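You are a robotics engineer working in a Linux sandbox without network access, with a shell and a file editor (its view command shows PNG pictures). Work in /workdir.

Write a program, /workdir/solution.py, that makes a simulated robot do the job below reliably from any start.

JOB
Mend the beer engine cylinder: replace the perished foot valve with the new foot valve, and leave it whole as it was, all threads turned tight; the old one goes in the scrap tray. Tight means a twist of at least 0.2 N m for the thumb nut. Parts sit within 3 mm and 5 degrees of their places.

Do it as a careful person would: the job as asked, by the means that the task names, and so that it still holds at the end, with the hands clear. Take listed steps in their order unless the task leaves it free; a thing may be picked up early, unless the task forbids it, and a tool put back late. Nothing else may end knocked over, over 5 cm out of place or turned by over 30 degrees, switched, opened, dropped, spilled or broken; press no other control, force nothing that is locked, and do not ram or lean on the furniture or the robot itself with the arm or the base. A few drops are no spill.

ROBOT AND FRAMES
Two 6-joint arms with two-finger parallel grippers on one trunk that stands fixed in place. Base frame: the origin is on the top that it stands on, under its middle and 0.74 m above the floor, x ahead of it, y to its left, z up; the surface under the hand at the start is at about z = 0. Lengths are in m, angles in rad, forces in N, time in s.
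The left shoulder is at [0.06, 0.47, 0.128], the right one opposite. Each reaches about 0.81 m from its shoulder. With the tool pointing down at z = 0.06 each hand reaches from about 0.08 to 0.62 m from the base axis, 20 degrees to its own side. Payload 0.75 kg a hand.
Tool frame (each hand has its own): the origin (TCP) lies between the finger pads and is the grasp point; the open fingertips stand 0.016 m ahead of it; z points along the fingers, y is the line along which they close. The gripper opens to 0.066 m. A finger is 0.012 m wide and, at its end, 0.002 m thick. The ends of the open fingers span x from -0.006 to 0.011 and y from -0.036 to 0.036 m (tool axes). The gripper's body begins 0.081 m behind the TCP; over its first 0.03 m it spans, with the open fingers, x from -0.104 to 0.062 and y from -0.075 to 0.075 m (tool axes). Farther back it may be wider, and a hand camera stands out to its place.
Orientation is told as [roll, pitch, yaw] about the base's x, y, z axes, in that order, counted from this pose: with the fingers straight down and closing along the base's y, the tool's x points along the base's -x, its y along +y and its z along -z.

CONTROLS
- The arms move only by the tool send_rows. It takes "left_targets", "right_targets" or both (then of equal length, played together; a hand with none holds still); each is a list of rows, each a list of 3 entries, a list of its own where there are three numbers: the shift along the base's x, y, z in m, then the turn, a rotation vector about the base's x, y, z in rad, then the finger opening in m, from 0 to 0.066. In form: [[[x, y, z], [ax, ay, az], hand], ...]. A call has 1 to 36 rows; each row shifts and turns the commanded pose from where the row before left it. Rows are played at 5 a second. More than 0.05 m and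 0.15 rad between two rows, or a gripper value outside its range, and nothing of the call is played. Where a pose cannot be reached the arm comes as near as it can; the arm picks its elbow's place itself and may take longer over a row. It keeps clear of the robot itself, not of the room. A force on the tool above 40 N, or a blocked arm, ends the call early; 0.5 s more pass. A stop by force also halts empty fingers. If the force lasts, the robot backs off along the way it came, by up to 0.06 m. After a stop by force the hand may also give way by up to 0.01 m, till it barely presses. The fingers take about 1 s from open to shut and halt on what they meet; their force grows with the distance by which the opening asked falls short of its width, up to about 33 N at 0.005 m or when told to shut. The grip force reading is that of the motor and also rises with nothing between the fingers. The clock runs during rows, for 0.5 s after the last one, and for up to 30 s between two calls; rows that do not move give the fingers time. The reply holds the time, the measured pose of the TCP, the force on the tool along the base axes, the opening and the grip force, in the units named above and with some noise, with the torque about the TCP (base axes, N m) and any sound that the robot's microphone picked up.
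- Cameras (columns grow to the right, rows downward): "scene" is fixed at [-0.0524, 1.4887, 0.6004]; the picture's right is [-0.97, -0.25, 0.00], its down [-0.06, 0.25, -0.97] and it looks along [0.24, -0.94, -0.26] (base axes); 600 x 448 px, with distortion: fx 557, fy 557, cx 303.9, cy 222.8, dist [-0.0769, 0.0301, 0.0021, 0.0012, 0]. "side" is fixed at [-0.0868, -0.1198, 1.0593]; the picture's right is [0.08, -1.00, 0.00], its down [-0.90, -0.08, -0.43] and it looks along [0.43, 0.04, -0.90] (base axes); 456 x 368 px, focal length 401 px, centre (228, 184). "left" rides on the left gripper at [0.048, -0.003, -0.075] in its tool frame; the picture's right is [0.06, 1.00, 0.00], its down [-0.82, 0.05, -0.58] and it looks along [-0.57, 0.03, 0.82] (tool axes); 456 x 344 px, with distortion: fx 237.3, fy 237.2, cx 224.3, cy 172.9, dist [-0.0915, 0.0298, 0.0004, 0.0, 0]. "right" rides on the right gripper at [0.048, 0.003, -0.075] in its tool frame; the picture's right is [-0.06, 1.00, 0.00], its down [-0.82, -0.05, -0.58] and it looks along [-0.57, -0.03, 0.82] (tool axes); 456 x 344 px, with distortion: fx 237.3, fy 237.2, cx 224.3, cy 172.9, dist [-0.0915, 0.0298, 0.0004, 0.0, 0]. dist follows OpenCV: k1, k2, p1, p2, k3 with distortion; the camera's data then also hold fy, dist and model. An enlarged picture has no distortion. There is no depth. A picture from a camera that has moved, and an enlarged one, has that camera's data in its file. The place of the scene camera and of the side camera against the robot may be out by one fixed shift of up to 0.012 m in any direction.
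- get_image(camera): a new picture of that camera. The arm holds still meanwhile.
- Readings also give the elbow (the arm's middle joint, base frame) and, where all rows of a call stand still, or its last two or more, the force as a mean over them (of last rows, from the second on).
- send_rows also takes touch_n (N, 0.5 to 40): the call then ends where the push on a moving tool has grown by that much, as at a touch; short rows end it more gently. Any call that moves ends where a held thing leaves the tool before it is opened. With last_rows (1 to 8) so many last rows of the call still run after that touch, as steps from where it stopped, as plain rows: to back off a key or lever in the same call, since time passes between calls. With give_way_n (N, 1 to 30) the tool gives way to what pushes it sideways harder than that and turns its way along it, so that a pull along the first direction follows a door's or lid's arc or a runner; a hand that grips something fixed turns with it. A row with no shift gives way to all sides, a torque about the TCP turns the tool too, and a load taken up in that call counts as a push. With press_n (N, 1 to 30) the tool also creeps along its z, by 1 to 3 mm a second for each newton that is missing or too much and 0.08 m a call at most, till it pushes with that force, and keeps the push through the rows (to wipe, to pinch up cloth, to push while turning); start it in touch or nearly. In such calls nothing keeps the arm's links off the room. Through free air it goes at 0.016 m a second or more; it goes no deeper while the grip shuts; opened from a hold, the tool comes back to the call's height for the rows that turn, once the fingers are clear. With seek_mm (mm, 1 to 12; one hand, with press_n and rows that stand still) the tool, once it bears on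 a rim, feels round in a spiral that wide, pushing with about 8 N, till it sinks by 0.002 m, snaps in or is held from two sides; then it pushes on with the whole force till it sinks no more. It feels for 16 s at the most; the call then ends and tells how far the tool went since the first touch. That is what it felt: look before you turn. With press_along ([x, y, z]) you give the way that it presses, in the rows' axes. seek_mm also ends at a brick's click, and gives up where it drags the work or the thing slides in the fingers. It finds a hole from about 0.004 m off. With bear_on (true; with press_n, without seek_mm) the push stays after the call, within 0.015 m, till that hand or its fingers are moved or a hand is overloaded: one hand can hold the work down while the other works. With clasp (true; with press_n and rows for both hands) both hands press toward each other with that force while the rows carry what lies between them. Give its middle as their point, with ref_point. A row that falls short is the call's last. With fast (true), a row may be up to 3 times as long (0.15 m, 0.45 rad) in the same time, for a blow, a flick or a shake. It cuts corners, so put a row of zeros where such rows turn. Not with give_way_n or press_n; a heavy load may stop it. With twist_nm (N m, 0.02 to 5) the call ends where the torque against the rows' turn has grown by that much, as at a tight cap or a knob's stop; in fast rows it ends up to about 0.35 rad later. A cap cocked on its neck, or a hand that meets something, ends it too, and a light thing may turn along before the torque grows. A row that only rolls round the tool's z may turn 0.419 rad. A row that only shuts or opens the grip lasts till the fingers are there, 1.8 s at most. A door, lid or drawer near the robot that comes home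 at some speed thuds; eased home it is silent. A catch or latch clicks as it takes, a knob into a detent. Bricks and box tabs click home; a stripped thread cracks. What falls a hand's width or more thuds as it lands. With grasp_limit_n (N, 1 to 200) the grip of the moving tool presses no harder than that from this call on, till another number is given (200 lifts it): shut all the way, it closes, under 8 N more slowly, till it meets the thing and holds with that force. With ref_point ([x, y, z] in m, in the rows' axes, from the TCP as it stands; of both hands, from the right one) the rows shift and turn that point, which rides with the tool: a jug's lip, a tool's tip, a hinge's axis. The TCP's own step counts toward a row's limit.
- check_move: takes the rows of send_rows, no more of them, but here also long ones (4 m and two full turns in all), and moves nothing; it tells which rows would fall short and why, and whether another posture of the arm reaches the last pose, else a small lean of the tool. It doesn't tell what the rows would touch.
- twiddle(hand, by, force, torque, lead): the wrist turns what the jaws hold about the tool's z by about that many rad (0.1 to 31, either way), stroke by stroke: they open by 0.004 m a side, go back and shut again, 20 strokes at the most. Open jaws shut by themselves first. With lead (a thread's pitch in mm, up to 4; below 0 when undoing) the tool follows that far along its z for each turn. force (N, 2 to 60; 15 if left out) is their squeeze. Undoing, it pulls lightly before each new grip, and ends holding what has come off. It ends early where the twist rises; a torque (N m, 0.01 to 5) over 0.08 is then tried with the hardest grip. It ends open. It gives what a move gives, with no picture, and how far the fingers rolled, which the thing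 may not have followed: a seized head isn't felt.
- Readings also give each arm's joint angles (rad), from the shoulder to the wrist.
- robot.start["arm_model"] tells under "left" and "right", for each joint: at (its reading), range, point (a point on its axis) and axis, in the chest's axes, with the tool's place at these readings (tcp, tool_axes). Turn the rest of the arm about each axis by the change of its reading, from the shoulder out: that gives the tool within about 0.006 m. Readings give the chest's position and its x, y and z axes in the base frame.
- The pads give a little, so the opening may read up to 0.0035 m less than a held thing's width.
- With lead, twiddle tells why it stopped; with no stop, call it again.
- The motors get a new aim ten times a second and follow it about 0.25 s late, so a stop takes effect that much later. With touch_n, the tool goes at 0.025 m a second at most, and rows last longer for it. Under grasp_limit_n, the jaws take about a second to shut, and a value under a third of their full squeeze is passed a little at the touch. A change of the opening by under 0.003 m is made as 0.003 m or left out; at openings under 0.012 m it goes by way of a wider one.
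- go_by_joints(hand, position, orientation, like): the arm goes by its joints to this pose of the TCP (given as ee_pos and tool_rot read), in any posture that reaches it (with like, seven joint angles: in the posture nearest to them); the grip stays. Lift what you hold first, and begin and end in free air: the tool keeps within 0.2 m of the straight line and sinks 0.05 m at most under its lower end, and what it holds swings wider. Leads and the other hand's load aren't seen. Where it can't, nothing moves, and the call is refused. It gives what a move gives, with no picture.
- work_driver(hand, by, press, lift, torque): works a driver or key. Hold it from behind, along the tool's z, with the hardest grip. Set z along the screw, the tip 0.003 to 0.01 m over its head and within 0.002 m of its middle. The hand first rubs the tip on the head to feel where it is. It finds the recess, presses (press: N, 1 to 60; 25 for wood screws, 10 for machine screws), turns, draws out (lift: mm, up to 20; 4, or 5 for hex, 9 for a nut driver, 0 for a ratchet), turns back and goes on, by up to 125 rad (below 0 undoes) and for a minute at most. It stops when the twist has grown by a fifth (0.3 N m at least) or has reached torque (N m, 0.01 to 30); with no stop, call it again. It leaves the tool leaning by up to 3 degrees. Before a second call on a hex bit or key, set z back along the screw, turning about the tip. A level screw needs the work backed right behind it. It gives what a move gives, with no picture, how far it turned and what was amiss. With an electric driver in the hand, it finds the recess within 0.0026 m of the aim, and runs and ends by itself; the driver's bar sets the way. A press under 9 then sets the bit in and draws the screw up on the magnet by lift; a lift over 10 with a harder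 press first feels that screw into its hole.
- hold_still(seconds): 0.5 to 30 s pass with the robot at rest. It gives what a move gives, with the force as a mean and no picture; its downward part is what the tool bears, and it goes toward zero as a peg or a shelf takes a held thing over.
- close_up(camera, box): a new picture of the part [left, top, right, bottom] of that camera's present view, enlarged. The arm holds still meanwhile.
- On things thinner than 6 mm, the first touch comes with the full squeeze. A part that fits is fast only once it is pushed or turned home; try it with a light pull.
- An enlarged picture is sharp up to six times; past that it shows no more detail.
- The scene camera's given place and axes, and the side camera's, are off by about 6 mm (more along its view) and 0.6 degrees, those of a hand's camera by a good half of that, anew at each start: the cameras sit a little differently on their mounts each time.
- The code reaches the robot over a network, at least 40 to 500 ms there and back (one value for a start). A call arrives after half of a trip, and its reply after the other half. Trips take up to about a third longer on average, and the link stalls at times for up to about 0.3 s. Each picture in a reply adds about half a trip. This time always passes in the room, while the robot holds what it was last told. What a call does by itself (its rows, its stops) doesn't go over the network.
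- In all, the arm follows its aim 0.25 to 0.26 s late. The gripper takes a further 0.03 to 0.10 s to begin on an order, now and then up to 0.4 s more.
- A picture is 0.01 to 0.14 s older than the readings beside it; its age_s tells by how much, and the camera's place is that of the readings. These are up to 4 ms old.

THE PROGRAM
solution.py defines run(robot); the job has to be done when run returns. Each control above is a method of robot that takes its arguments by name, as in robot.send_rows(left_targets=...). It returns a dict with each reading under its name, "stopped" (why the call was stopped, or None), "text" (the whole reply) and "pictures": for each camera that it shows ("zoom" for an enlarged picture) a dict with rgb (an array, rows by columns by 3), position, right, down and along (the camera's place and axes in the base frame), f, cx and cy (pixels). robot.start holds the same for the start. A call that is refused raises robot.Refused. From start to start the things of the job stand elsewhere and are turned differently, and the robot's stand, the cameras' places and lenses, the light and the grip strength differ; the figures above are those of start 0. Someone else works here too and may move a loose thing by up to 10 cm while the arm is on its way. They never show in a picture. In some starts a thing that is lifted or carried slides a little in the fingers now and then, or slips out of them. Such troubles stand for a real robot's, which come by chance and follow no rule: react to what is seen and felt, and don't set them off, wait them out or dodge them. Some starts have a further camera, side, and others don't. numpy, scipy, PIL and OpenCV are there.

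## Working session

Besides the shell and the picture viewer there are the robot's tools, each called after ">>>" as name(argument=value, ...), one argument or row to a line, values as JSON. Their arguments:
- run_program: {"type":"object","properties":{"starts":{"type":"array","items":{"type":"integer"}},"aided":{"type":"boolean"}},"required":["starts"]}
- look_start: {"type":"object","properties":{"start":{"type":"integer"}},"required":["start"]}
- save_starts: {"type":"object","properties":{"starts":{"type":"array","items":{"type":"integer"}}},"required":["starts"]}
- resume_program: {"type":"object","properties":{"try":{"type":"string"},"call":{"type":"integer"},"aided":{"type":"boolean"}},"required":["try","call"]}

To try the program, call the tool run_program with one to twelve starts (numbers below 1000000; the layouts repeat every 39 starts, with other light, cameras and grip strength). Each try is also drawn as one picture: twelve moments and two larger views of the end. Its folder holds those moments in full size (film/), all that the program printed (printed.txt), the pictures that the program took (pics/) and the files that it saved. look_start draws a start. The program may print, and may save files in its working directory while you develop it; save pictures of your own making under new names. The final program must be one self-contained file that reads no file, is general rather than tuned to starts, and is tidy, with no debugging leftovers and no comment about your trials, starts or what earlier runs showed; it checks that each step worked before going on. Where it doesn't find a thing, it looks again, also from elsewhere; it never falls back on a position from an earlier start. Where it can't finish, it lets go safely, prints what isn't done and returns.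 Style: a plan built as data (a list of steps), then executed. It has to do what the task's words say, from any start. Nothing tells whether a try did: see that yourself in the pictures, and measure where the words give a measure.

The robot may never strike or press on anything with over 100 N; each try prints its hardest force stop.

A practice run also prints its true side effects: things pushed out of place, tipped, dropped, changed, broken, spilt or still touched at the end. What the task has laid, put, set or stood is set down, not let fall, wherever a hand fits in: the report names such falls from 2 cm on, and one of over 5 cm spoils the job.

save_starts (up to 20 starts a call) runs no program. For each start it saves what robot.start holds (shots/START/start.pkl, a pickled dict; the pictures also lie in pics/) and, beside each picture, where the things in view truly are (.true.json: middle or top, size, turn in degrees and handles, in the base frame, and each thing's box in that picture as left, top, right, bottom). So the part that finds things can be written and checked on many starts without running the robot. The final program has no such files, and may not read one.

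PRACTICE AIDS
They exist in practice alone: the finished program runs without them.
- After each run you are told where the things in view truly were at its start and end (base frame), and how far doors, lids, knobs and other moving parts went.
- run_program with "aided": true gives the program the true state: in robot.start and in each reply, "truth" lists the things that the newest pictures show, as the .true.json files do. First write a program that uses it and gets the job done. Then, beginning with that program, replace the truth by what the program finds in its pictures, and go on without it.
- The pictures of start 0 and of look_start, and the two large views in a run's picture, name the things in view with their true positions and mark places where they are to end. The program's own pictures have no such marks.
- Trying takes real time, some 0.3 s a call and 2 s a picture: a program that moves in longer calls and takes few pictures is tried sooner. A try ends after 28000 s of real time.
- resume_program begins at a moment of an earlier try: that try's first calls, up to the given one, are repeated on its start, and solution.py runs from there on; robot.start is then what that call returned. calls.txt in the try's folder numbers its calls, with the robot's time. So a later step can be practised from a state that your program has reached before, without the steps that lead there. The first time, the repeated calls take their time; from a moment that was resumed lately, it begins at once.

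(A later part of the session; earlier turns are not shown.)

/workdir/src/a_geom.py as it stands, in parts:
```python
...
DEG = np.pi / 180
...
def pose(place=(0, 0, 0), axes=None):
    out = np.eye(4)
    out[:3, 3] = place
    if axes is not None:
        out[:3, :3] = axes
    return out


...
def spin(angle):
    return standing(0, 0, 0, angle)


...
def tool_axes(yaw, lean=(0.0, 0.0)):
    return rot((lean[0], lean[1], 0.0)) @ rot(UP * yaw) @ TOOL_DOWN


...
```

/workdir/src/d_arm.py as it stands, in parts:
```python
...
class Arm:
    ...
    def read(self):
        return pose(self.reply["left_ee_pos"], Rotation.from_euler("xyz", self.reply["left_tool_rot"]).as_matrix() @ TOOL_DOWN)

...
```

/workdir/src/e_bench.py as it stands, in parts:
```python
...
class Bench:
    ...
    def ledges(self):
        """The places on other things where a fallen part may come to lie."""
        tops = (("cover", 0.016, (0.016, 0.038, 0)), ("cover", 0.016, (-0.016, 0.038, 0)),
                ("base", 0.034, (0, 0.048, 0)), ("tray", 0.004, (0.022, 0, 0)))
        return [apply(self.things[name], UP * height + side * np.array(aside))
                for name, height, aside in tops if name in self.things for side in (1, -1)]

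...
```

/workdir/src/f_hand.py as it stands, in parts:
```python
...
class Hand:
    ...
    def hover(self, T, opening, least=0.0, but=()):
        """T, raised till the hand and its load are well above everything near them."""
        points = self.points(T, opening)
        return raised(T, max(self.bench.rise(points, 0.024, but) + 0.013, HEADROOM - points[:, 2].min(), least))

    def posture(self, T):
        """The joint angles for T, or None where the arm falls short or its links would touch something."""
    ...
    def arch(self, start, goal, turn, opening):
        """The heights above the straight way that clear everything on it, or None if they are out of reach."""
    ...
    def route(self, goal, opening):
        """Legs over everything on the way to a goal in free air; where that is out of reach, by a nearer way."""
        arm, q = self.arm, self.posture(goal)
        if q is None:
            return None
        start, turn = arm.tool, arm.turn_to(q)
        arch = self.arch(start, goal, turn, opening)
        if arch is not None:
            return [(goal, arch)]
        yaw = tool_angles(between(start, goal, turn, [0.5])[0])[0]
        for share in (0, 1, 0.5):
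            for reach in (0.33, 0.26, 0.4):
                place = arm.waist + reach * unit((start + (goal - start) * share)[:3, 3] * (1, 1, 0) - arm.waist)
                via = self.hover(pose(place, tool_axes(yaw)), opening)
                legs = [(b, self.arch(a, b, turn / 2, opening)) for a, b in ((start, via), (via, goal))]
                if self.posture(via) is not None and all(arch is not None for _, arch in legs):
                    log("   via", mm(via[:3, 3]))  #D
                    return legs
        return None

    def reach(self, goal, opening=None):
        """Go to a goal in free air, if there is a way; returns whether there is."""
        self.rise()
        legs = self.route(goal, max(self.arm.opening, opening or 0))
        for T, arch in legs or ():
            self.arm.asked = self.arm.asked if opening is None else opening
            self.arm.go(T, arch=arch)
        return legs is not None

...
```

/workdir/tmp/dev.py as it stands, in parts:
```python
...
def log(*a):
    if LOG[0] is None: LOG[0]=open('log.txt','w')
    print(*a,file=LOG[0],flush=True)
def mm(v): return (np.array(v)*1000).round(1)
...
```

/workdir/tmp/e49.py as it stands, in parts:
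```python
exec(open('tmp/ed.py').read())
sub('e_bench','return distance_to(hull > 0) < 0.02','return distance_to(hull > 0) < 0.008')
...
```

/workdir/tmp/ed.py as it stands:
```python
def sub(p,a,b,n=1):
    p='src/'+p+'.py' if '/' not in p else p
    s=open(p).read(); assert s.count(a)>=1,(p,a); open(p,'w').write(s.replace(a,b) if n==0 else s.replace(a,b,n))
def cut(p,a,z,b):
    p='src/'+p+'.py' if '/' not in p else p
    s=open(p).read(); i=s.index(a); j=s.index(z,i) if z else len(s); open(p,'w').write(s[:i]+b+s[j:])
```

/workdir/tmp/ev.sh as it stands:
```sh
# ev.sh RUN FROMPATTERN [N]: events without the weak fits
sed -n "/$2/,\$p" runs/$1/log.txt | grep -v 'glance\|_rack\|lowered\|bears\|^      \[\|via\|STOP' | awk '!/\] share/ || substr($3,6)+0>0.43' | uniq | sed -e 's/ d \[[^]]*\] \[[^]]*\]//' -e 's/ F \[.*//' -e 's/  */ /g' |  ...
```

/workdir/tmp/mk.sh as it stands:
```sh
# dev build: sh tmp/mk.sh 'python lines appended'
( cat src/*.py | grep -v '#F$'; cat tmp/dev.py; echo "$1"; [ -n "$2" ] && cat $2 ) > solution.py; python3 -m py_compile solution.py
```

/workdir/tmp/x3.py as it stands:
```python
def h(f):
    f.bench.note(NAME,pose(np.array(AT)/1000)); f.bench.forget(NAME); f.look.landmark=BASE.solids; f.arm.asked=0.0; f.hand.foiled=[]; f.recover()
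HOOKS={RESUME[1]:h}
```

```bash
cd /workdir && cat > tmp/e50.py <<'E'
exec(open('tmp/ed.py').read())
cut('f_hand','''        for share in (0, 1, 0.5):''','''    def reach(self, goal''','''        for aside, share, reach in product((0, 20, -20), (0, 1, 0.5), (0.33, 0.26, 0.4, 0.48)):
            heading = arm.heading((start + (goal - start) * share)[:3, 3]) + aside * DEG
            via = self.hover(pose(arm.waist + reach * spin(heading)[:3, 0], tool_axes(yaw)), opening)
            if self.posture(via) is not None:
                legs = [(b, self.arch(a, b, turn / 2, opening)) for a, b in ((start, via), (via, goal))]
                if all(arch is not None for _, arch in legs):
                    log("   via", mm(via[:3, 3]))  #D
                    return legs
        return None

''')
sub('e_bench','''("base", 0.034, (0, 0.048, 0)), ("tray"''','''("base", 0.034, (0, 0.048, 0)), ("base", 0.034, (0, 0.016, 0)), ("tray"''')
E
python3 tmp/e50.py; sh tmp/mk.sh 'RESUME=("062_start5",15); LAST=16'
```

```text
(no output)
```

>>> resume_program(
  try="062_start5",
  call=765,
)

```text
start 5: the program ran to its end; ended at 1638 s after 98 calls; force stops 0; side effects: none; picture: runs/063_start5/film.png
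truly, at the start (base frame, m): foot valve middle [0.518, 0.295, 0.014], turned 65.0 degrees; steel barrel middle [0.295, 0.164, 0.097], turned -96.0 degrees; piston middle [0.295, 0.164, 0.136], turned -96.0 degrees; top cover middle [0.295, 0.164, 0.165], turned -96.0 degrees; thumb nut middle [0.3, 0.214, 0.172], turned -96.0 degrees; thumb nut middle [0.29, 0.115, 0.172], turned -96.0 degrees; scrap tray top [0.358, 0.018, 0.004], turned -74.0 degrees; leaflet middle [0.555, -0.387, 0.133], turned -96.0 degrees; tasting glass middle [0.343, -0.651, 0.035], turned 84.0 degrees; tasting glass middle [0.255, -0.641, 0.035], turned 84.0 degrees; valve spindle middle [0.326, -0.241, 0.043], turned 84.0 degrees; coil spring middle [0.268, -0.235, 0.037], turned 84.0 degrees; red miniature middle [0.332, -0.735, 0.053], turned -96.0 degrees; tasting glass middle [0.168, -0.632, 0.035], turned 84.0 degrees; measure badge middle [0.332, -0.186, 0.022], turned -96.0 degrees; sealing ring middle [0.275, -0.177, 0.033], turned 84.0 degrees
truly, at the end (base frame, m): foot valve middle [0.294, 0.165, 0.035], turned -54.0 degrees; steel barrel middle [0.294, 0.165, 0.098], turned -96.0 degrees; piston middle [0.294, 0.165, 0.136], turned -96.0 degrees; top cover middle [0.295, 0.165, 0.165], turned -97.0 degrees; thumb nut middle [0.3, 0.214, 0.173], turned 154.0 degrees; thumb nut middle [0.29, 0.115, 0.173], turned 88.0 degrees; perished foot valve middle [0.358, 0.017, 0.021], turned -87.0 degrees; scrap tray top [0.358, 0.018, 0.004], turned -74.0 degrees; leaflet middle [0.555, -0.387, 0.133], turned -96.0 degrees; scrap tray middle [0.358, 0.018, 0.013], turned -74.0 degrees; tasting glass middle [0.343, -0.651, 0.035], turned 84.0 degrees; tasting glass middle [0.255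, -0.641, 0.035], turned 84.0 degrees; valve spindle middle [0.326, -0.241, 0.043], turned 84.0 degrees; coil spring middle [0.268, -0.235, 0.037], turned 84.0 degrees; red miniature middle [0.332, -0.735, 0.053], turned -96.0 degrees; tasting glass middle [0.168, -0.632, 0.035], turned 84.0 degrees
```

```bash
cd /workdir && head -20 runs/063_start5/log.txt | cut -c1-150; sh tmp/mk.sh 'RESUME=("062_start27",8); LAST=9; NAME="old valve"; AT=(35.1,-75.5,180.5)' tmp/x3.py
```

```text
STEP 15 run the right nut down t=1467 call 765 cpu 1
   choose room 0.02 clutter 0.00 yaw -45.1 lean [ 0. -0.] at [-195.3 -273.6   18.2]
   choose room 0.02 clutter 0.00 yaw -45.1 lean [ 0. -0.] at [-195.3 -273.6   18.2]
   via [ 96.1 -30.7 151.6]
  [202_right_nut] share 0.62/0.60 n 274 d [-0.  -2.2 -0.9] [ 0.2 -0.1 -0. ] at [-195.7 -275.5   -2.2] tilt 0.2 yaw 44.9
   grip at t=1491 off [-0.5 -0.5 -0.8] [-0.  0. -0.] F [-0.7, -6.4, -0.2] Tz 0.0 o 41.7 q5 0.63
   shut on right nut: 24.1
  [203_held] share 0.54/0.51 n 241 d [-0.2  0.1  0.8] [0.5 1.2 0. ] at [-0.   0.1 18.3] tilt 178.7 yaw 89.9
      [0.54 0.52 0.5  0.31]
  [204_held] share 0.54/0.53 n 238 d [ 0.1 -0.1 -0.2] [ 0.2  0.2 -0. ] at [ 0.   0.  18.1] tilt 178.4 yaw 89.9
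      [0.54 0.5  0.46 0.29]
  [205_sight] share 0.78/0.77 n 191 d [ 0.3 -0.1 -0.1] [0.2 0.  0.1] 
   gate 0.177 try 0 t=1517 off [ 1.1 -0.1  0.1] [-0.1 -0.4 -0.1] F [0.0, 0.8, -0.5] Tz -0.03 o 24.1 q5 2.79
     in? t=1519 off [-0.9  0.  -3. ] [-0.1  0.  -0.1] F [-0.3, -0.6, 0.8] Tz -0.03 o 24.1 q5 2.79
     in? t=1520 off [ 0.1  0.7 -7.6] [0.1 0.2 0.1] F [0.0, -0.5, 0.9] Tz 0.01 o 24.1 q5 2.79
   lowered t=1521 off [ 0.1  0.5 -0.3] [0.1 0.2 0.1] F [1.4, -2.7, 2.8] Tz 0.06 o 23.9 q5 2.79
   bears t=1523 off [ 0.1  0.5 -0.3] [0.1 0.2 0.1] F [0.9, -2.1, 3.0] Tz 0.0 o 23.9 q5 2.79
  [206_right_nut] share 0.58/0.54 n 264 d [-1.3 -0.3 -0.7] [0.3 1.5 0.1] at [ -0.2 -50.4 169. ] tilt 1.3 yaw -118.9
   height right nut 4.0 []
   shut on right nut: 24.2
```

>>> resume_program(
  try="062_start27",
  call=336,
)

```text
start 27: the program ran to its end; ended at 787 s after 80 calls; force stops 0; side effects: none; picture: runs/064_start27/film.png
truly, at the start (base frame, m): foot valve middle [0.453, 0.148, 0.017], turned 60.0 degrees; valve cage middle [0.329, 0.123, 0.047], turned -95.0 degrees; steel barrel middle [0.329, 0.123, 0.097], turned -95.0 degrees; piston middle [0.329, 0.123, 0.136], turned -95.0 degrees; top cover middle [0.329, 0.123, 0.165], turned -95.0 degrees; thumb nut middle [0.334, 0.173, 0.172], turned -95.0 degrees; thumb nut middle [0.324, 0.074, 0.172], turned -95.0 degrees; scrap tray top [0.415, -0.048, 0.004], turned 80.0 degrees; valve spindle middle [0.367, -0.282, 0.043], turned 85.0 degrees; coil spring middle [0.309, -0.276, 0.037], turned 85.0 degrees; tasting glass middle [0.302, -0.683, 0.035], turned 85.0 degrees; tasting glass middle [0.215, -0.674, 0.035], turned 85.0 degrees; tasting glass middle [0.39, -0.691, 0.035], turned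 85.0 degrees; leaflet middle [0.598, -0.424, 0.133], turned -95.0 degrees; sealing ring middle [0.314, -0.219, 0.033], turned 85.0 degrees; measure badge middle [0.372, -0.226, 0.022], turned -95.0 degrees
truly, at the end (base frame, m): foot valve middle [0.453, 0.148, 0.017], turned 60.0 degrees; valve cage middle [0.502, 0.203, 0.013], turned -32.0 degrees; steel barrel middle [0.101, 0.096, 0.058], turned -95.0 degrees; piston middle [0.422, 0.375, 0.076], turned -50.0 degrees; top cover middle [0.344, 0.315, 0.016], turned -66.0 degrees; thumb nut middle [0.191, 0.136, 0.007], turned 135.0 degrees; thumb nut middle [0.18, 0.061, 0.007], turned 129.0 degrees; perished foot valve middle [0.425, -0.047, 0.018], turned 56.0 degrees; scrap tray top [0.415, -0.048, 0.004], turned 80.0 degrees; scrap tray middle [0.415, -0.048, 0.013], turned 80.0 degrees; leaflet middle [0.623, 0.11, 0.133], turned -92.0 degrees; sealing ring middle [0.314, -0.219, 0.033], turned 85.0 degrees; measure badge middle [0.372, -0.226, 0.022], turned -95.0 degrees; valve spindle middle [0.367, -0.282, 0.043], turned 85.0 degrees; coil spring middle [0.309, -0.276, 0.037], turned 85.0 degrees; tasting glass middle [0.302, -0.683, 0.035], turned 85.0 degrees
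```

```bash
cd /workdir && sh tmp/ev.sh 064_start27 'STEP 8' 40 150
```

```text
STEP 8 put the perished valve in the scrap tray t=558 call 308 cpu 1
 find old valve
 [068_old_valve] share 0.64/0.56 n 83 at [-3.5 -1.3 73. ] tilt 100.6 yaw -60.1
 [077_old_valve] share 0.61/0.58 n 141 at [ 1. -0.6 48.5] tilt 100.9 yaw -58.4
 [078_old_valve] share 0.71/0.67 n 175 at [ 0.4 -1.8 51.2] tilt 101.7 yaw -60.7
 [079_tray] share 0.72/0.67 n 71 at [ 102.3 -164.4 -0. ] tilt 0.0 yaw 86.9
 find old valve
 [088_old_valve] share 0.52/0.51 n 176 at [ 1.5 -2. 47.1] tilt 96.2 yaw -62.3
 [089_old_valve] share 0.61/0.58 n 177 at [-0.8 -2.1 52.3] tilt 100.9 yaw -60.2
 choose room 0.001 clutter 0.00 yaw 3.0 lean [ 2.6 -47.9] at [-13.5 12.9 58.6]
 find old valve
 [100_old_valve] share 0.72/0.66 n 178 at [ 0.7 -2. 51. ] tilt 101.2 yaw -65.5
 [101_old_valve] share 0.61/0.58 n 175 at [-0.3 -2.1 51.4] tilt 101.1 yaw -63.2
 grip at t=758 off [-0.7 -0.3 0.6] [-0.1 -0. 0. ]
 shut on old valve: 27.3
 [102_tray] share 0.74/0.66 n 64 at [ 102.6 -165.3 -0. ] tilt 0.0 yaw 85.8
 choose room 0.004 clutter 0.00 yaw -19.5 lean [-18.2 -15.6] at [ 102. -164.3 30.9]
 [103_held] share 0.59/0.46 n 300 at [ -2.4 -13.3 13.1] tilt 97.3 yaw -14.9
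 [104_tray] share 0.67/0.59 n 66 at [ 103. -164.6 -0. ] tilt 0.0 yaw 85.7
 not red 588 5673
STEP 9 fit the new valve t=786 call 388 cpu 141
```

```bash
cd /workdir && cat tmp/final.sh && cat tmp/mk.sh && wc -l src/*.py && ls runs | tail -20
```

```text
cat src/*.py | grep -v '#D$' | sed 's/  #F$//' > solution.py; python3 -m py_compile solution.py
# dev build: sh tmp/mk.sh 'python lines appended'
( cat src/*.py | grep -v '#F$'; cat tmp/dev.py; echo "$1"; [ -n "$2" ] && cat $2 ) > solution.py; python3 -m py_compile solution.py
   272 src/a_geom.py
   226 src/b_view.py
   224 src/c_parts.py
   357 src/d_arm.py
   144 src/e_bench.py
   152 src/f_hand.py
   249 src/g_sight.py
   492 src/h_work.py
    52 src/i_plan.py
  2168 total
061_start0
061_start12
061_start16
061_start22
061_start4
061_start8
062_start1
062_start10
062_start13
062_start15
062_start18
062_start19
062_start21
062_start24
062_start27
062_start29
062_start5
062_start7
063_start5
064_start27
```

```bash
cd /workdir && sh tmp/final.sh && wc solution.py && sed -n 1,500p solution.py
```

```text
  2137  12570 103133 solution.py
"""Replaces the foot valve of a beer engine cylinder, with the left arm and the camera on its hand."""

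from copy import copy
from dataclasses import dataclass
from functools import cached_property, lru_cache
from itertools import product
from typing import NamedTuple

import cv2
import numpy as np
from scipy.spatial import ConvexHull
from scipy.spatial.transform import Rotation


class Trouble(Exception):
    """A step did not work."""


# ---------------------------------------------------------------- poses

UP = np.array([0.0, 0.0, 1.0])
TOOL_DOWN = np.diag([-1.0, 1.0, -1.0])
DEG = np.pi / 180


def rot(vector):
    return Rotation.from_rotvec(vector).as_matrix()


def rotvec(matrix):
    return Rotation.from_matrix(matrix[:3, :3]).as_rotvec()


def pose(place=(0, 0, 0), axes=None):
    out = np.eye(4)
    out[:3, 3] = place
    if axes is not None:
        out[:3, :3] = axes
    return out


def inv(T):
    return pose(-T[:3, :3].T @ T[:3, 3], T[:3, :3].T)


def apply(T, points):
    return np.asarray(points) @ T[:3, :3].T + T[:3, 3]


def unit(v):
    return v / np.maximum(np.linalg.norm(v, axis=-1, keepdims=True), 1e-12)


def wrap(angle):
    return (angle + np.pi) % (2 * np.pi) - np.pi


def standing(x, y, z=0.0, yaw=0.0):
    return pose((x, y, z), rot(UP * yaw))


def spin(angle):
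    return standing(0, 0, 0, angle)


def pitched(angle):
    return pose(axes=rot((0, angle, 0)))


def raised(T, height):
    return pose(UP * height) @ T


def yaw_of(T):
    return np.arctan2(T[1, 0], T[0, 0])


def tilt_of(T):
    return np.arccos(np.clip(T[2, 2], -1, 1))


def nudged(T, step):
    """T shifted by step[:3] and turned by step[3:], both in its own axes."""
    return T @ pose(step[:3], rot(step[3:]))


def step_between(A, B):
    """The shift and turn in A's axes that take A to B."""
    D = inv(A) @ B
    return np.r_[D[:3, 3], rotvec(D)]


def gap_between(A, B):
    """The shift and turn in the outer axes that take A to B."""
    return np.r_[B[:3, 3] - A[:3, 3], rotvec(B[:3, :3] @ A[:3, :3].T)]


def close(A, B, shift, turn):
    return np.abs(gap_between(A, B) / np.repeat((shift, turn), 3)).max() < 1


def adjoint(T):
    """Maps a small step in T's own axes to one in the outer axes."""
    R = T[:3, :3]
    return np.block([[R, np.cross(T[:3, 3], R.T).T], [np.zeros((3, 3)), R]])


def doubt(T, frame, shifts, turns):
    """The covariance, in T's axes, of shifts along and turns about the axes of another frame."""
    A = adjoint(inv(T) @ frame)
    return A @ np.diag(np.r_[shifts, turns] ** 2) @ A.T


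def tool_axes(yaw, lean=(0.0, 0.0)):
    return rot((lean[0], lean[1], 0.0)) @ rot(UP * yaw) @ TOOL_DOWN


def tool_angles(T):
    """The yaw and lean for which tool_axes gives T's axes."""
    across = np.cross(-UP, T[:3, 2])
    lean = unit(across) * np.arctan2(np.linalg.norm(across), -T[2, 2])
    return yaw_of(rot(-lean) @ T[:3, :3] @ TOOL_DOWN), lean[:2]


def between(A, B, turn, shares):
    """Tool poses on the straight way from A to B; of the ways to turn, the one nearest to turn is taken."""
    (yaw0, lean0), (yaw1, lean1) = tool_angles(A), tool_angles(B)
    turn += wrap(yaw1 - yaw0 - turn)
    return [pose(A[:3, 3] + (B[:3, 3] - A[:3, 3]) * s, tool_axes(yaw0 + turn * s, lean0 + (lean1 - lean0) * s))
            for s in shares]


# ---------------------------------------------------------------- solids


def spaced(a, b, gap):
    return np.linspace(a, b, int(np.linalg.norm(np.subtract(b, a)) / gap) + 2)


def segment(a, b, gap):
    n = max(2, int(np.linalg.norm(b - a) / gap))
    return a + (b - a) * ((np.arange(n) + 0.5) / n)[:, None], np.tile(unit(b - a), (n, 1))


class Round:
    """A cylinder along z; drawn names what shows as edges: top, bottom, sides, and the bore's inner rim."""

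    def __init__(self, radius, z0, z1, drawn="tbs", bore=0.0, at=(0.0, 0.0)):
        self.radius, self.z0, self.z1, self.bore = radius, z0, z1, bore
        self.at, self.drawn = np.array(at, float), drawn

    def ring(self, r, z, gap):
        a = np.linspace(0, 2 * np.pi, max(16, int(2 * np.pi * r / gap)), endpoint=False)
        c, s = np.cos(a), np.sin(a)
        return np.c_[self.at[0] + r * c, self.at[1] + r * s, 0 * a + z], np.c_[-s, c, 0 * a]

    def skin(self, gap):
        rings = [(self.radius, z) for z in spaced(self.z0, self.z1, gap)]
        rings += [(r, z) for r in spaced(self.bore, self.radius, gap) for z in (self.z0, self.z1)]
        return np.vstack([self.ring(r, z, gap)[0] for r, z in rings])

    def edges(self, eye, gap):
        rims = {"t": (self.radius, self.z1), "b": (self.radius, self.z0), "i": (self.bore, self.z1)}
        out = [self.ring(r, z, gap) for key, (r, z) in rims.items() if key in self.drawn]
        to_eye = eye[:2] - self.at
        if "s" in self.drawn and np.hypot(*to_eye) > 1.3 * self.radius:
            for side in (-1, 1):
                a = np.arctan2(to_eye[1], to_eye[0]) + side * np.arccos(self.radius / np.hypot(*to_eye))
                foot = self.at + self.radius * np.array([np.cos(a), np.sin(a)])
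                out.append(segment(np.r_[foot, self.z0], np.r_[foot, self.z1], gap))
        return out

    def within(self, radius, start, ray):
        o, d = start[:, :2] - self.at, ray[:, :2]
        a = np.maximum((d * d).sum(1), 1e-14)
        b = (o * d).sum(1) / a
        root = np.sqrt(np.maximum(b * b - ((o * o).sum(1) - radius ** 2) / a, 0))
        return -b - root, -b + root

    def blocks(self, start, ray, inset):
        dz = np.where(np.abs(ray[:, 2]) < 1e-9, 1e-9, ray[:, 2])
        ta, tb = (self.z0 + inset - start[:, 2]) / dz, (self.z1 - inset - start[:, 2]) / dz
        lo, hi = self.within(self.radius - inset, start, ray)
        lo = np.maximum(np.maximum(lo, np.minimum(ta, tb)), 0)
        hi = np.minimum(np.minimum(hi, np.maximum(ta, tb)), 1)
        hit = hi > lo + 1e-9
        if self.bore:
            a, b = self.within(self.bore + inset, start, ray)
            hit &= (a > lo) | (b < hi)
        return hit


class Convex:
    """The convex hull of some corners; lines are the pairs of corners that show as edges."""

    def __init__(self, corners, lines=()):
        self.corners, self.lines = np.array(corners, float), lines
        hull = ConvexHull(self.corners)
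        self.faces, self.planes = hull.simplices, np.unique(hull.equations.round(7), axis=0)

    def skin(self, gap):
        return np.vstack([spaced(p, q, gap) for a, b, c in self.corners[self.faces]
                          for p, q in spaced([a, a], [b, c], gap)])

    def edges(self, eye, gap):
        return [segment(self.corners[a], self.corners[b], gap) for a, b in self.lines]

    def blocks(self, start, ray, inset):
        height = start @ self.planes[:, :3].T + self.planes[:, 3] + inset
        rate = ray @ self.planes[:, :3].T
        rate = np.where(np.abs(rate) < 1e-12, 1e-12, rate)
        t = -height / rate
        return np.where(rate > 0, t, 1).min(1).clip(None, 1) > np.where(rate < 0, t, 0).max(1).clip(0, None)


class Silhouette(Convex):
    """A convex solid of which only the outline against its background shows."""

    def edges(self, eye, gap):
        middles = self.corners[np.array(self.lines)].mean(1)
        inner = self.blocks(np.tile(eye, (len(middles), 1)), 3 * (middles - eye), 1e-5)
        return [edge for edge, skip in zip(super().edges(eye, gap), inner) if not skip]


class Placed:
    """A solid at a pose, which may also squash it."""

    def __init__(self, solid, T):
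        self.solid, self.T, self.back = solid, T, np.linalg.inv(T)

    def skin(self, gap):
        return apply(self.T, self.solid.skin(gap))

    def edges(self, eye, gap):
        return [(apply(self.T, points), tangents @ self.T[:3, :3].T)
                for points, tangents in self.solid.edges(apply(self.back, eye), gap)]

    def blocks(self, start, ray, inset):
        return self.solid.blocks(apply(self.back, start), ray @ self.back[:3, :3].T, inset)


def block(half_x, half_y, z0, z1, drawn="tbs", at=(0.0, 0.0)):
    corners = [(at[0] + sx * half_x, at[1] + sy * half_y, z)
               for z in (z0, z1) for sx, sy in ((1, 1), (-1, 1), (-1, -1), (1, -1))]
    lines = {"b": [(i, (i + 1) % 4) for i in range(4)], "t": [(4 + i, 4 + (i + 1) % 4) for i in range(4)],
             "s": [(i, i + 4) for i in range(4)]}
    return Convex(corners, [line for key in drawn for line in lines[key]])


def hole(radius, z, at=(0.0, 0.0)):
    return Round(radius, z - 0.0001, z, "t", at=at)


def skin(solids, gap):
    """Points all over some solids, about gap apart."""
    points = np.vstack([solid.skin(gap) for solid in solids])
    points = points[np.argsort(-np.linalg.norm(points - points.mean(0), axis=1))]
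    return points[np.unique(np.round(points / (0.7 * gap)), axis=0, return_index=True)[1]]


def hidden(points, eye, bodies, inset=0.00012):
    """Which points lie behind one of the bodies, each a list of solids with its pose."""
    out = np.zeros(len(points), bool)
    for solids, T in bodies:
        back = inv(T)
        start = apply(back, points)
        ray = apply(back, eye) - start
        for solid in solids:
            out |= solid.blocks(start, ray, inset)
    return out


# ---------------------------------------------------------------- pictures


class View:
    """A picture with its lens; places are given in the camera's own axes."""

    def __init__(self, picture):
        self.rgb = np.asarray(picture["rgb"])
        self.height, self.width = self.rgb.shape[:2]
        self.f = np.array([picture["f"], picture.get("fy", picture["f"])], float)
        self.centre = np.array([picture["cx"], picture["cy"]], float)
        self.dist = np.array(picture.get("dist", np.zeros(5)), float)
        axes = np.array([picture["right"], picture["down"], picture["along"]]).T
        self.told = pose(picture["position"], Rotation.from_matrix(axes).as_matrix())
        self.slopes = {}

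    def project(self, points):
        points = np.atleast_2d(points)
        xy = points[..., :2] / np.maximum(points[..., 2:], 1e-3)
        if self.dist.any():
            k1, k2, p1, p2, k3 = self.dist
            x, y = np.clip(xy[..., 0], -3, 3), np.clip(xy[..., 1], -3, 3)
            r = np.minimum(x * x + y * y, 2.5)
            gain = 1 + r * (k1 + r * (k2 + r * k3))
            xy = np.stack([x * gain + 2 * p1 * x * y + p2 * (r + 2 * x * x),
                           y * gain + p1 * (r + 2 * y * y) + 2 * p2 * x * y], -1)
        return xy * self.f + self.centre - 0.5

    def rays(self, pixels):
        xy = (np.atleast_2d(pixels) + 0.5 - self.centre) / self.f
        if self.dist.any():
            xy = cv2.undistortPoints(xy.reshape(-1, 1, 2).astype(float), np.eye(3), self.dist).reshape(-1, 2)
        return unit(np.c_[xy, np.ones(len(xy))])

    def inside(self, pixels, margin=1):
        return ((pixels >= margin) & (pixels <= (self.width - 1 - margin, self.height - 1 - margin))).all(-1)

    @cached_property
    def tint(self):
        """Each pixel's red and blue against its green, as logarithms, which light and shade leave much the same."""
        level = np.log(cv2.GaussianBlur(self.rgb.astype(np.float32), (0, 0), 1.0) + 6)
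        return level[..., ::2] - level[..., 1:2]

    def slope(self, blur):
        """The change of each colour along the columns and the rows, against its brightness nearby."""
        if blur not in self.slopes:
            smooth = cv2.GaussianBlur(self.rgb.astype(np.float32), (0, 0), blur)
            size = 2 * int(2 + 2 * blur) + 1
            level = cv2.blur(cv2.dilate(smooth, np.ones((size, size))), (5, 5)) + 14
            self.slopes[blur] = np.dstack([cv2.Sobel(smooth, cv2.CV_32F, dx, 1 - dx) / level * (blur / 6)
                                           for dx in (1, 0)])
        return self.slopes[blur]

    def contrast(self, pixels, normals, blur):
        """How strong an edge runs through each pixel, across its normal; edges that run otherwise count less."""
        gx, gy = (sample(self.slope(blur)[..., k:k + 3], pixels) for k in (0, 3))
        nx, ny = normals[..., 0, None], normals[..., 1, None]
        across, along = ((gx * nx + gy * ny) ** 2).sum(-1), ((gy * nx - gx * ny) ** 2).sum(-1)
        return np.sqrt(across) * (across / (across + along + 1e-12)) ** 2

    def off_tint(self, wood):
        """How far each pixel's tint is from the wood's; above 1 it is plainly another."""
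        return np.linalg.norm(self.tint - wood, axis=-1) / 0.17

    def likeness(self, wood, tint):
        """How much each pixel has this tint over the wood's; with no tint, how little it looks like wood or shadow."""
        if tint is not None:
            return np.exp(-((self.tint - wood - tint) ** 2).sum(-1) / (0.33 * np.hypot(*tint)) ** 2).astype(np.float32)
        sharp = np.linalg.norm(self.slope(1.0), axis=-1) / 0.13
        odd = np.clip(self.off_tint(wood), sharp, cv2.dilate(sharp, np.ones((25, 25))))
        return (odd ** 4 / (1 + odd ** 4)).astype(np.float32)

    def tinted(self, wood, tint):
        """A coarse picture of how far each pixel has gone from the wood's tint to this one."""
        level = np.clip((self.tint - wood) @ tint / np.dot(tint, tint), 0.15, 0.6)
        view = copy(self)
        view.rgb = np.dstack([60 + 200 * cv2.resize(level, None, fx=0.375, fy=0.375, interpolation=cv2.INTER_AREA)] * 3)
        view.height, view.width = view.rgb.shape[:2]
        view.f, view.centre, view.slopes = self.f * 0.375, self.centre * 0.375, {}
        return view

    def covered(self, bodies):
        """Which pixels show one of the bodies."""
        u, v = np.meshgrid(np.arange(1, self.width, 3), np.arange(1, self.height, 3))
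        mask = hidden(self.rays(np.c_[u.ravel(), v.ravel()]), np.zeros(3), bodies, -0.002).reshape(u.shape)
        return cv2.resize(mask.astype(np.float32), (self.width, self.height)) > 0


def sample(image, pixels):
    """An image's values at any array of pixels; zero outside it."""
    count, depth = pixels.size // 2, image.shape[2:]
    values = cv2.remap(image, np.resize(np.append(pixels, (0, 0)).astype(np.float32), (count // 512 + 1, 512, 2)), None, cv2.INTER_LINEAR)
    return values.reshape(-1, *depth)[:count].reshape(*pixels.shape[:-1], *depth)


def outline(view, solids, T, others=(), gap_px=4.0):
    """The edge points of a thing at T that the camera can see, with their tangents, in the thing's axes."""
    eye = inv(T)[:3, 3]
    gap = gap_px * max(np.linalg.norm(eye), 0.05) / view.f[0]
    pieces = [piece for solid in solids for piece in solid.edges(eye, gap)]
    points, tangents = (np.vstack([piece[k] for piece in pieces]) for k in (0, 1))
    seen = apply(T, points)
    keep = (seen[:, 2] > 0.02) & view.inside(view.project(seen))
    keep &= np.linalg.norm(np.cross(unit(points - eye), tangents), axis=1) > np.arange(len(points)) * 0.618 % 1
    points, tangents, seen = points[keep], tangents[keep], seen[keep]
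    keep = ~hidden(seen, np.zeros(3), [(solids, T), *others])
    return points[keep], tangents[keep]


def drawn(view, points, tangents, T):
    """Where edge points lie in the picture, and their normals there."""
    pixels = view.project(apply(T, points))
    along = unit(view.project(apply(T, points + 1e-4 * tangents)) - pixels)
    return pixels, along[:, ::-1] * (1, -1)


def leverage(view, points, normals, T):
    """Pixels that each edge point moves along its normal for a small step of the thing."""
    moves = np.array([np.broadcast_to(e, points.shape) for e in np.eye(3)] + [np.cross(e, points) for e in np.eye(3)])
    change = view.project(apply(T, points + 1e-5 * moves)) - view.project(apply(T, points))
    return (change * normals).sum(-1).T / 1e-5


def nearest_edges(view, pixels, normals, reach, blur):
    """For each point, how far along its normal the likeliest edge lies and how clear that edge is (0 to 1)."""
    offsets = np.arange(-reach - 1, reach + 1.01, 0.5)
    profile = view.contrast(pixels[:, None] + offsets[None, :, None] * normals[:, None], normals[:, None], blur)
    mid = profile[:, 1:-1]
    peak = (mid > profile[:, :-2]) & (mid >= profile[:, 2:])
    clear = mid ** 2 / (mid ** 2 + 0.035 ** 2)
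    merit = peak * clear * mid ** 0.3 * np.exp(-0.5 * (offsets[1:-1] / (0.6 * reach)) ** 2)
    rows, best = np.arange(len(pixels)), merit.argmax(1)
    a, b, c = (profile[rows, best + k] for k in range(3))
    shift = offsets[best + 1] + 0.25 * (a - c) / np.minimum(a - 2 * b + c, -1e-9)
    found = merit[rows, best] > 0
    return np.where(found, shift, 0), clear[rows, best] * found


@dataclass
class Fit:
    """A thing's pose in the camera's axes and what the picture tells of it.

    Of its count edge points this share met an edge, and of those that run in the worst direction the least share.
    """

    T: np.ndarray
    info: np.ndarray
    share: float = 0.0
    least: float = 0.0
    count: int = 0


def refine(view, solids, T, prior, spread, others, reaches):
    """Pull a thing's edges onto the picture's; prior and its covariance spread hold what the picture leaves open."""
    stiff = np.linalg.inv(spread)
    for reach in reaches:
        points, tangents = outline(view, solids, T, others)
        if len(points) < 12:
            return Fit(T, np.zeros((6, 6)))
        pixels, normals = drawn(view, points, tangents, T)
        shift, clear = nearest_edges(view, pixels, normals, reach, 1.3 if reach > 3 else 0.8)
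        J = leverage(view, points, normals, T)
        off, step = step_between(T, prior), np.zeros(6)
        worth = min(1.0, 60 / len(points)) / 0.5 ** 2
        for width in (reach * 0.7, reach * 0.45, reach * 0.33, reach * 0.33):
            weight = clear * worth / (1 + ((shift - J @ step) / width) ** 2) ** 2
            info = J.T @ (J * weight[:, None])
            step = np.linalg.solve(info + stiff, J.T @ (weight * shift) + stiff @ off)
        T = nudged(T, step)
    met = clear * np.exp(-0.5 * ((shift - J @ step) / 0.8) ** 2)
    shares = np.linalg.eigvals(np.linalg.solve(normals.T @ normals + 0.1 * np.eye(2), (normals.T * met) @ normals))
    return Fit(T, info, met.mean(), shares.real.min(), len(points))


def slide(view, T, pixels, normals, reach, keep):
    """The best few turns of the camera, by up to reach pixels, that lay a thing's edges on the picture's."""
    grid = np.arange(-np.ceil(reach / 2), np.ceil(reach / 2) + 1) * 2
    shifts = np.stack(np.meshgrid(grid, grid), -1).reshape(-1, 2)
    strength = view.contrast(pixels[:, None] + shifts[None], normals[:, None], 2.0 if reach > 12 else 1.3)
    score = (strength ** 2 / (strength ** 2 + 0.05 ** 2)).mean(0).reshape(len(grid), -1).astype(np.float32)
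    tops = np.flatnonzero(score >= cv2.dilate(score, np.ones((5, 5))))
    middle = pixels.mean(0)
    return [pose(axes=rot(np.cross(view.rays(middle)[0], view.rays(middle + shifts[k])[0]))) @ T
            for k in tops[np.argsort(-score.ravel()[tops])][:keep]]


def locate(view, solids, T, spread, others=(), keep=3):
    """Fit a thing that is expected at T, within the covariance spread."""
    points, tangents = outline(view, solids, T, others, 7.0)
    if len(points) < 8:
        return Fit(T, np.zeros((6, 6)))
    pixels, normals = drawn(view, points, tangents, T)
    J = leverage(view, points, normals, T)
    leeway = np.sqrt(np.einsum("ij,jk,ik->i", J, spread, J).max())
    starts = [T] + (slide(view, T, pixels, normals, min(3 * leeway + 2, 70), keep) if leeway > 1.5 else [])
    reaches = (10, 8, 6, 4, 3, 2, 1.5) if leeway > 8 else (6, 4, 3, 2, 1.5, 1.5)
    fits = [refine(view, solids, start, T, spread, others, reaches) for start in starts]
    stiff = np.linalg.inv(spread)
    return max(fits, key=lambda fit: fit.share - 0.003 * step_between(T, fit.T) @ stiff @ step_between(T, fit.T))


def likely_poses(view, camera, mask, shown, kind, places, keep, hope=lambda places: 1.0):
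    """The few places and ways of resting for which a thing's marks best cover a patch of the mask, where it is shown."""
    patch, back, shown = kind.patch or kind.radius, inv(camera), shown.astype(np.float32)
    size = patch * view.f[0] / np.linalg.norm(camera[:3, 3] - places.mean(0))
    mask = cv2.GaussianBlur(mask * shown, (0, 0), 1.2)
    merit = mask - (0.6 * cv2.GaussianBlur(mask, (0, 0), size) if kind.beside is None else 0)
    near = cv2.dilate(merit, np.ones((int(size) + 3,) * 2))
    places = places[sample(near, view.project(apply(back, places + UP * kind.marks[:, 2].mean()))) > 0.15]
    if not len(places):
        return []

    def mean_of(image, points, rest):
        sums = sample(np.dstack([image * shown, shown]), view.project(apply(back, places[:, None] + apply(rest, points))))
        return sums[..., 0].mean(1) / (0.15 + 0.85 * sums[..., 1].mean(1))

    scores = np.array([mean_of(merit, kind.marks, rest) - (0 if kind.beside is None else mean_of(mask, kind.beside, rest))
                       for rest in kind.rests])
    best, out = scores.max(0) * hope(places), []
    while len(out) < keep and best.max() > 0.04:
        k = best.argmax()
        out.append(pose(places[k]) @ kind.rests[scores[:, k].argmax()])
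        best[np.linalg.norm(places - places[k], axis=1) < min(1.5 * patch, 0.04)] = 0
    return out


# ---------------------------------------------------------------- the things, each in its own axes with z from its foot
```

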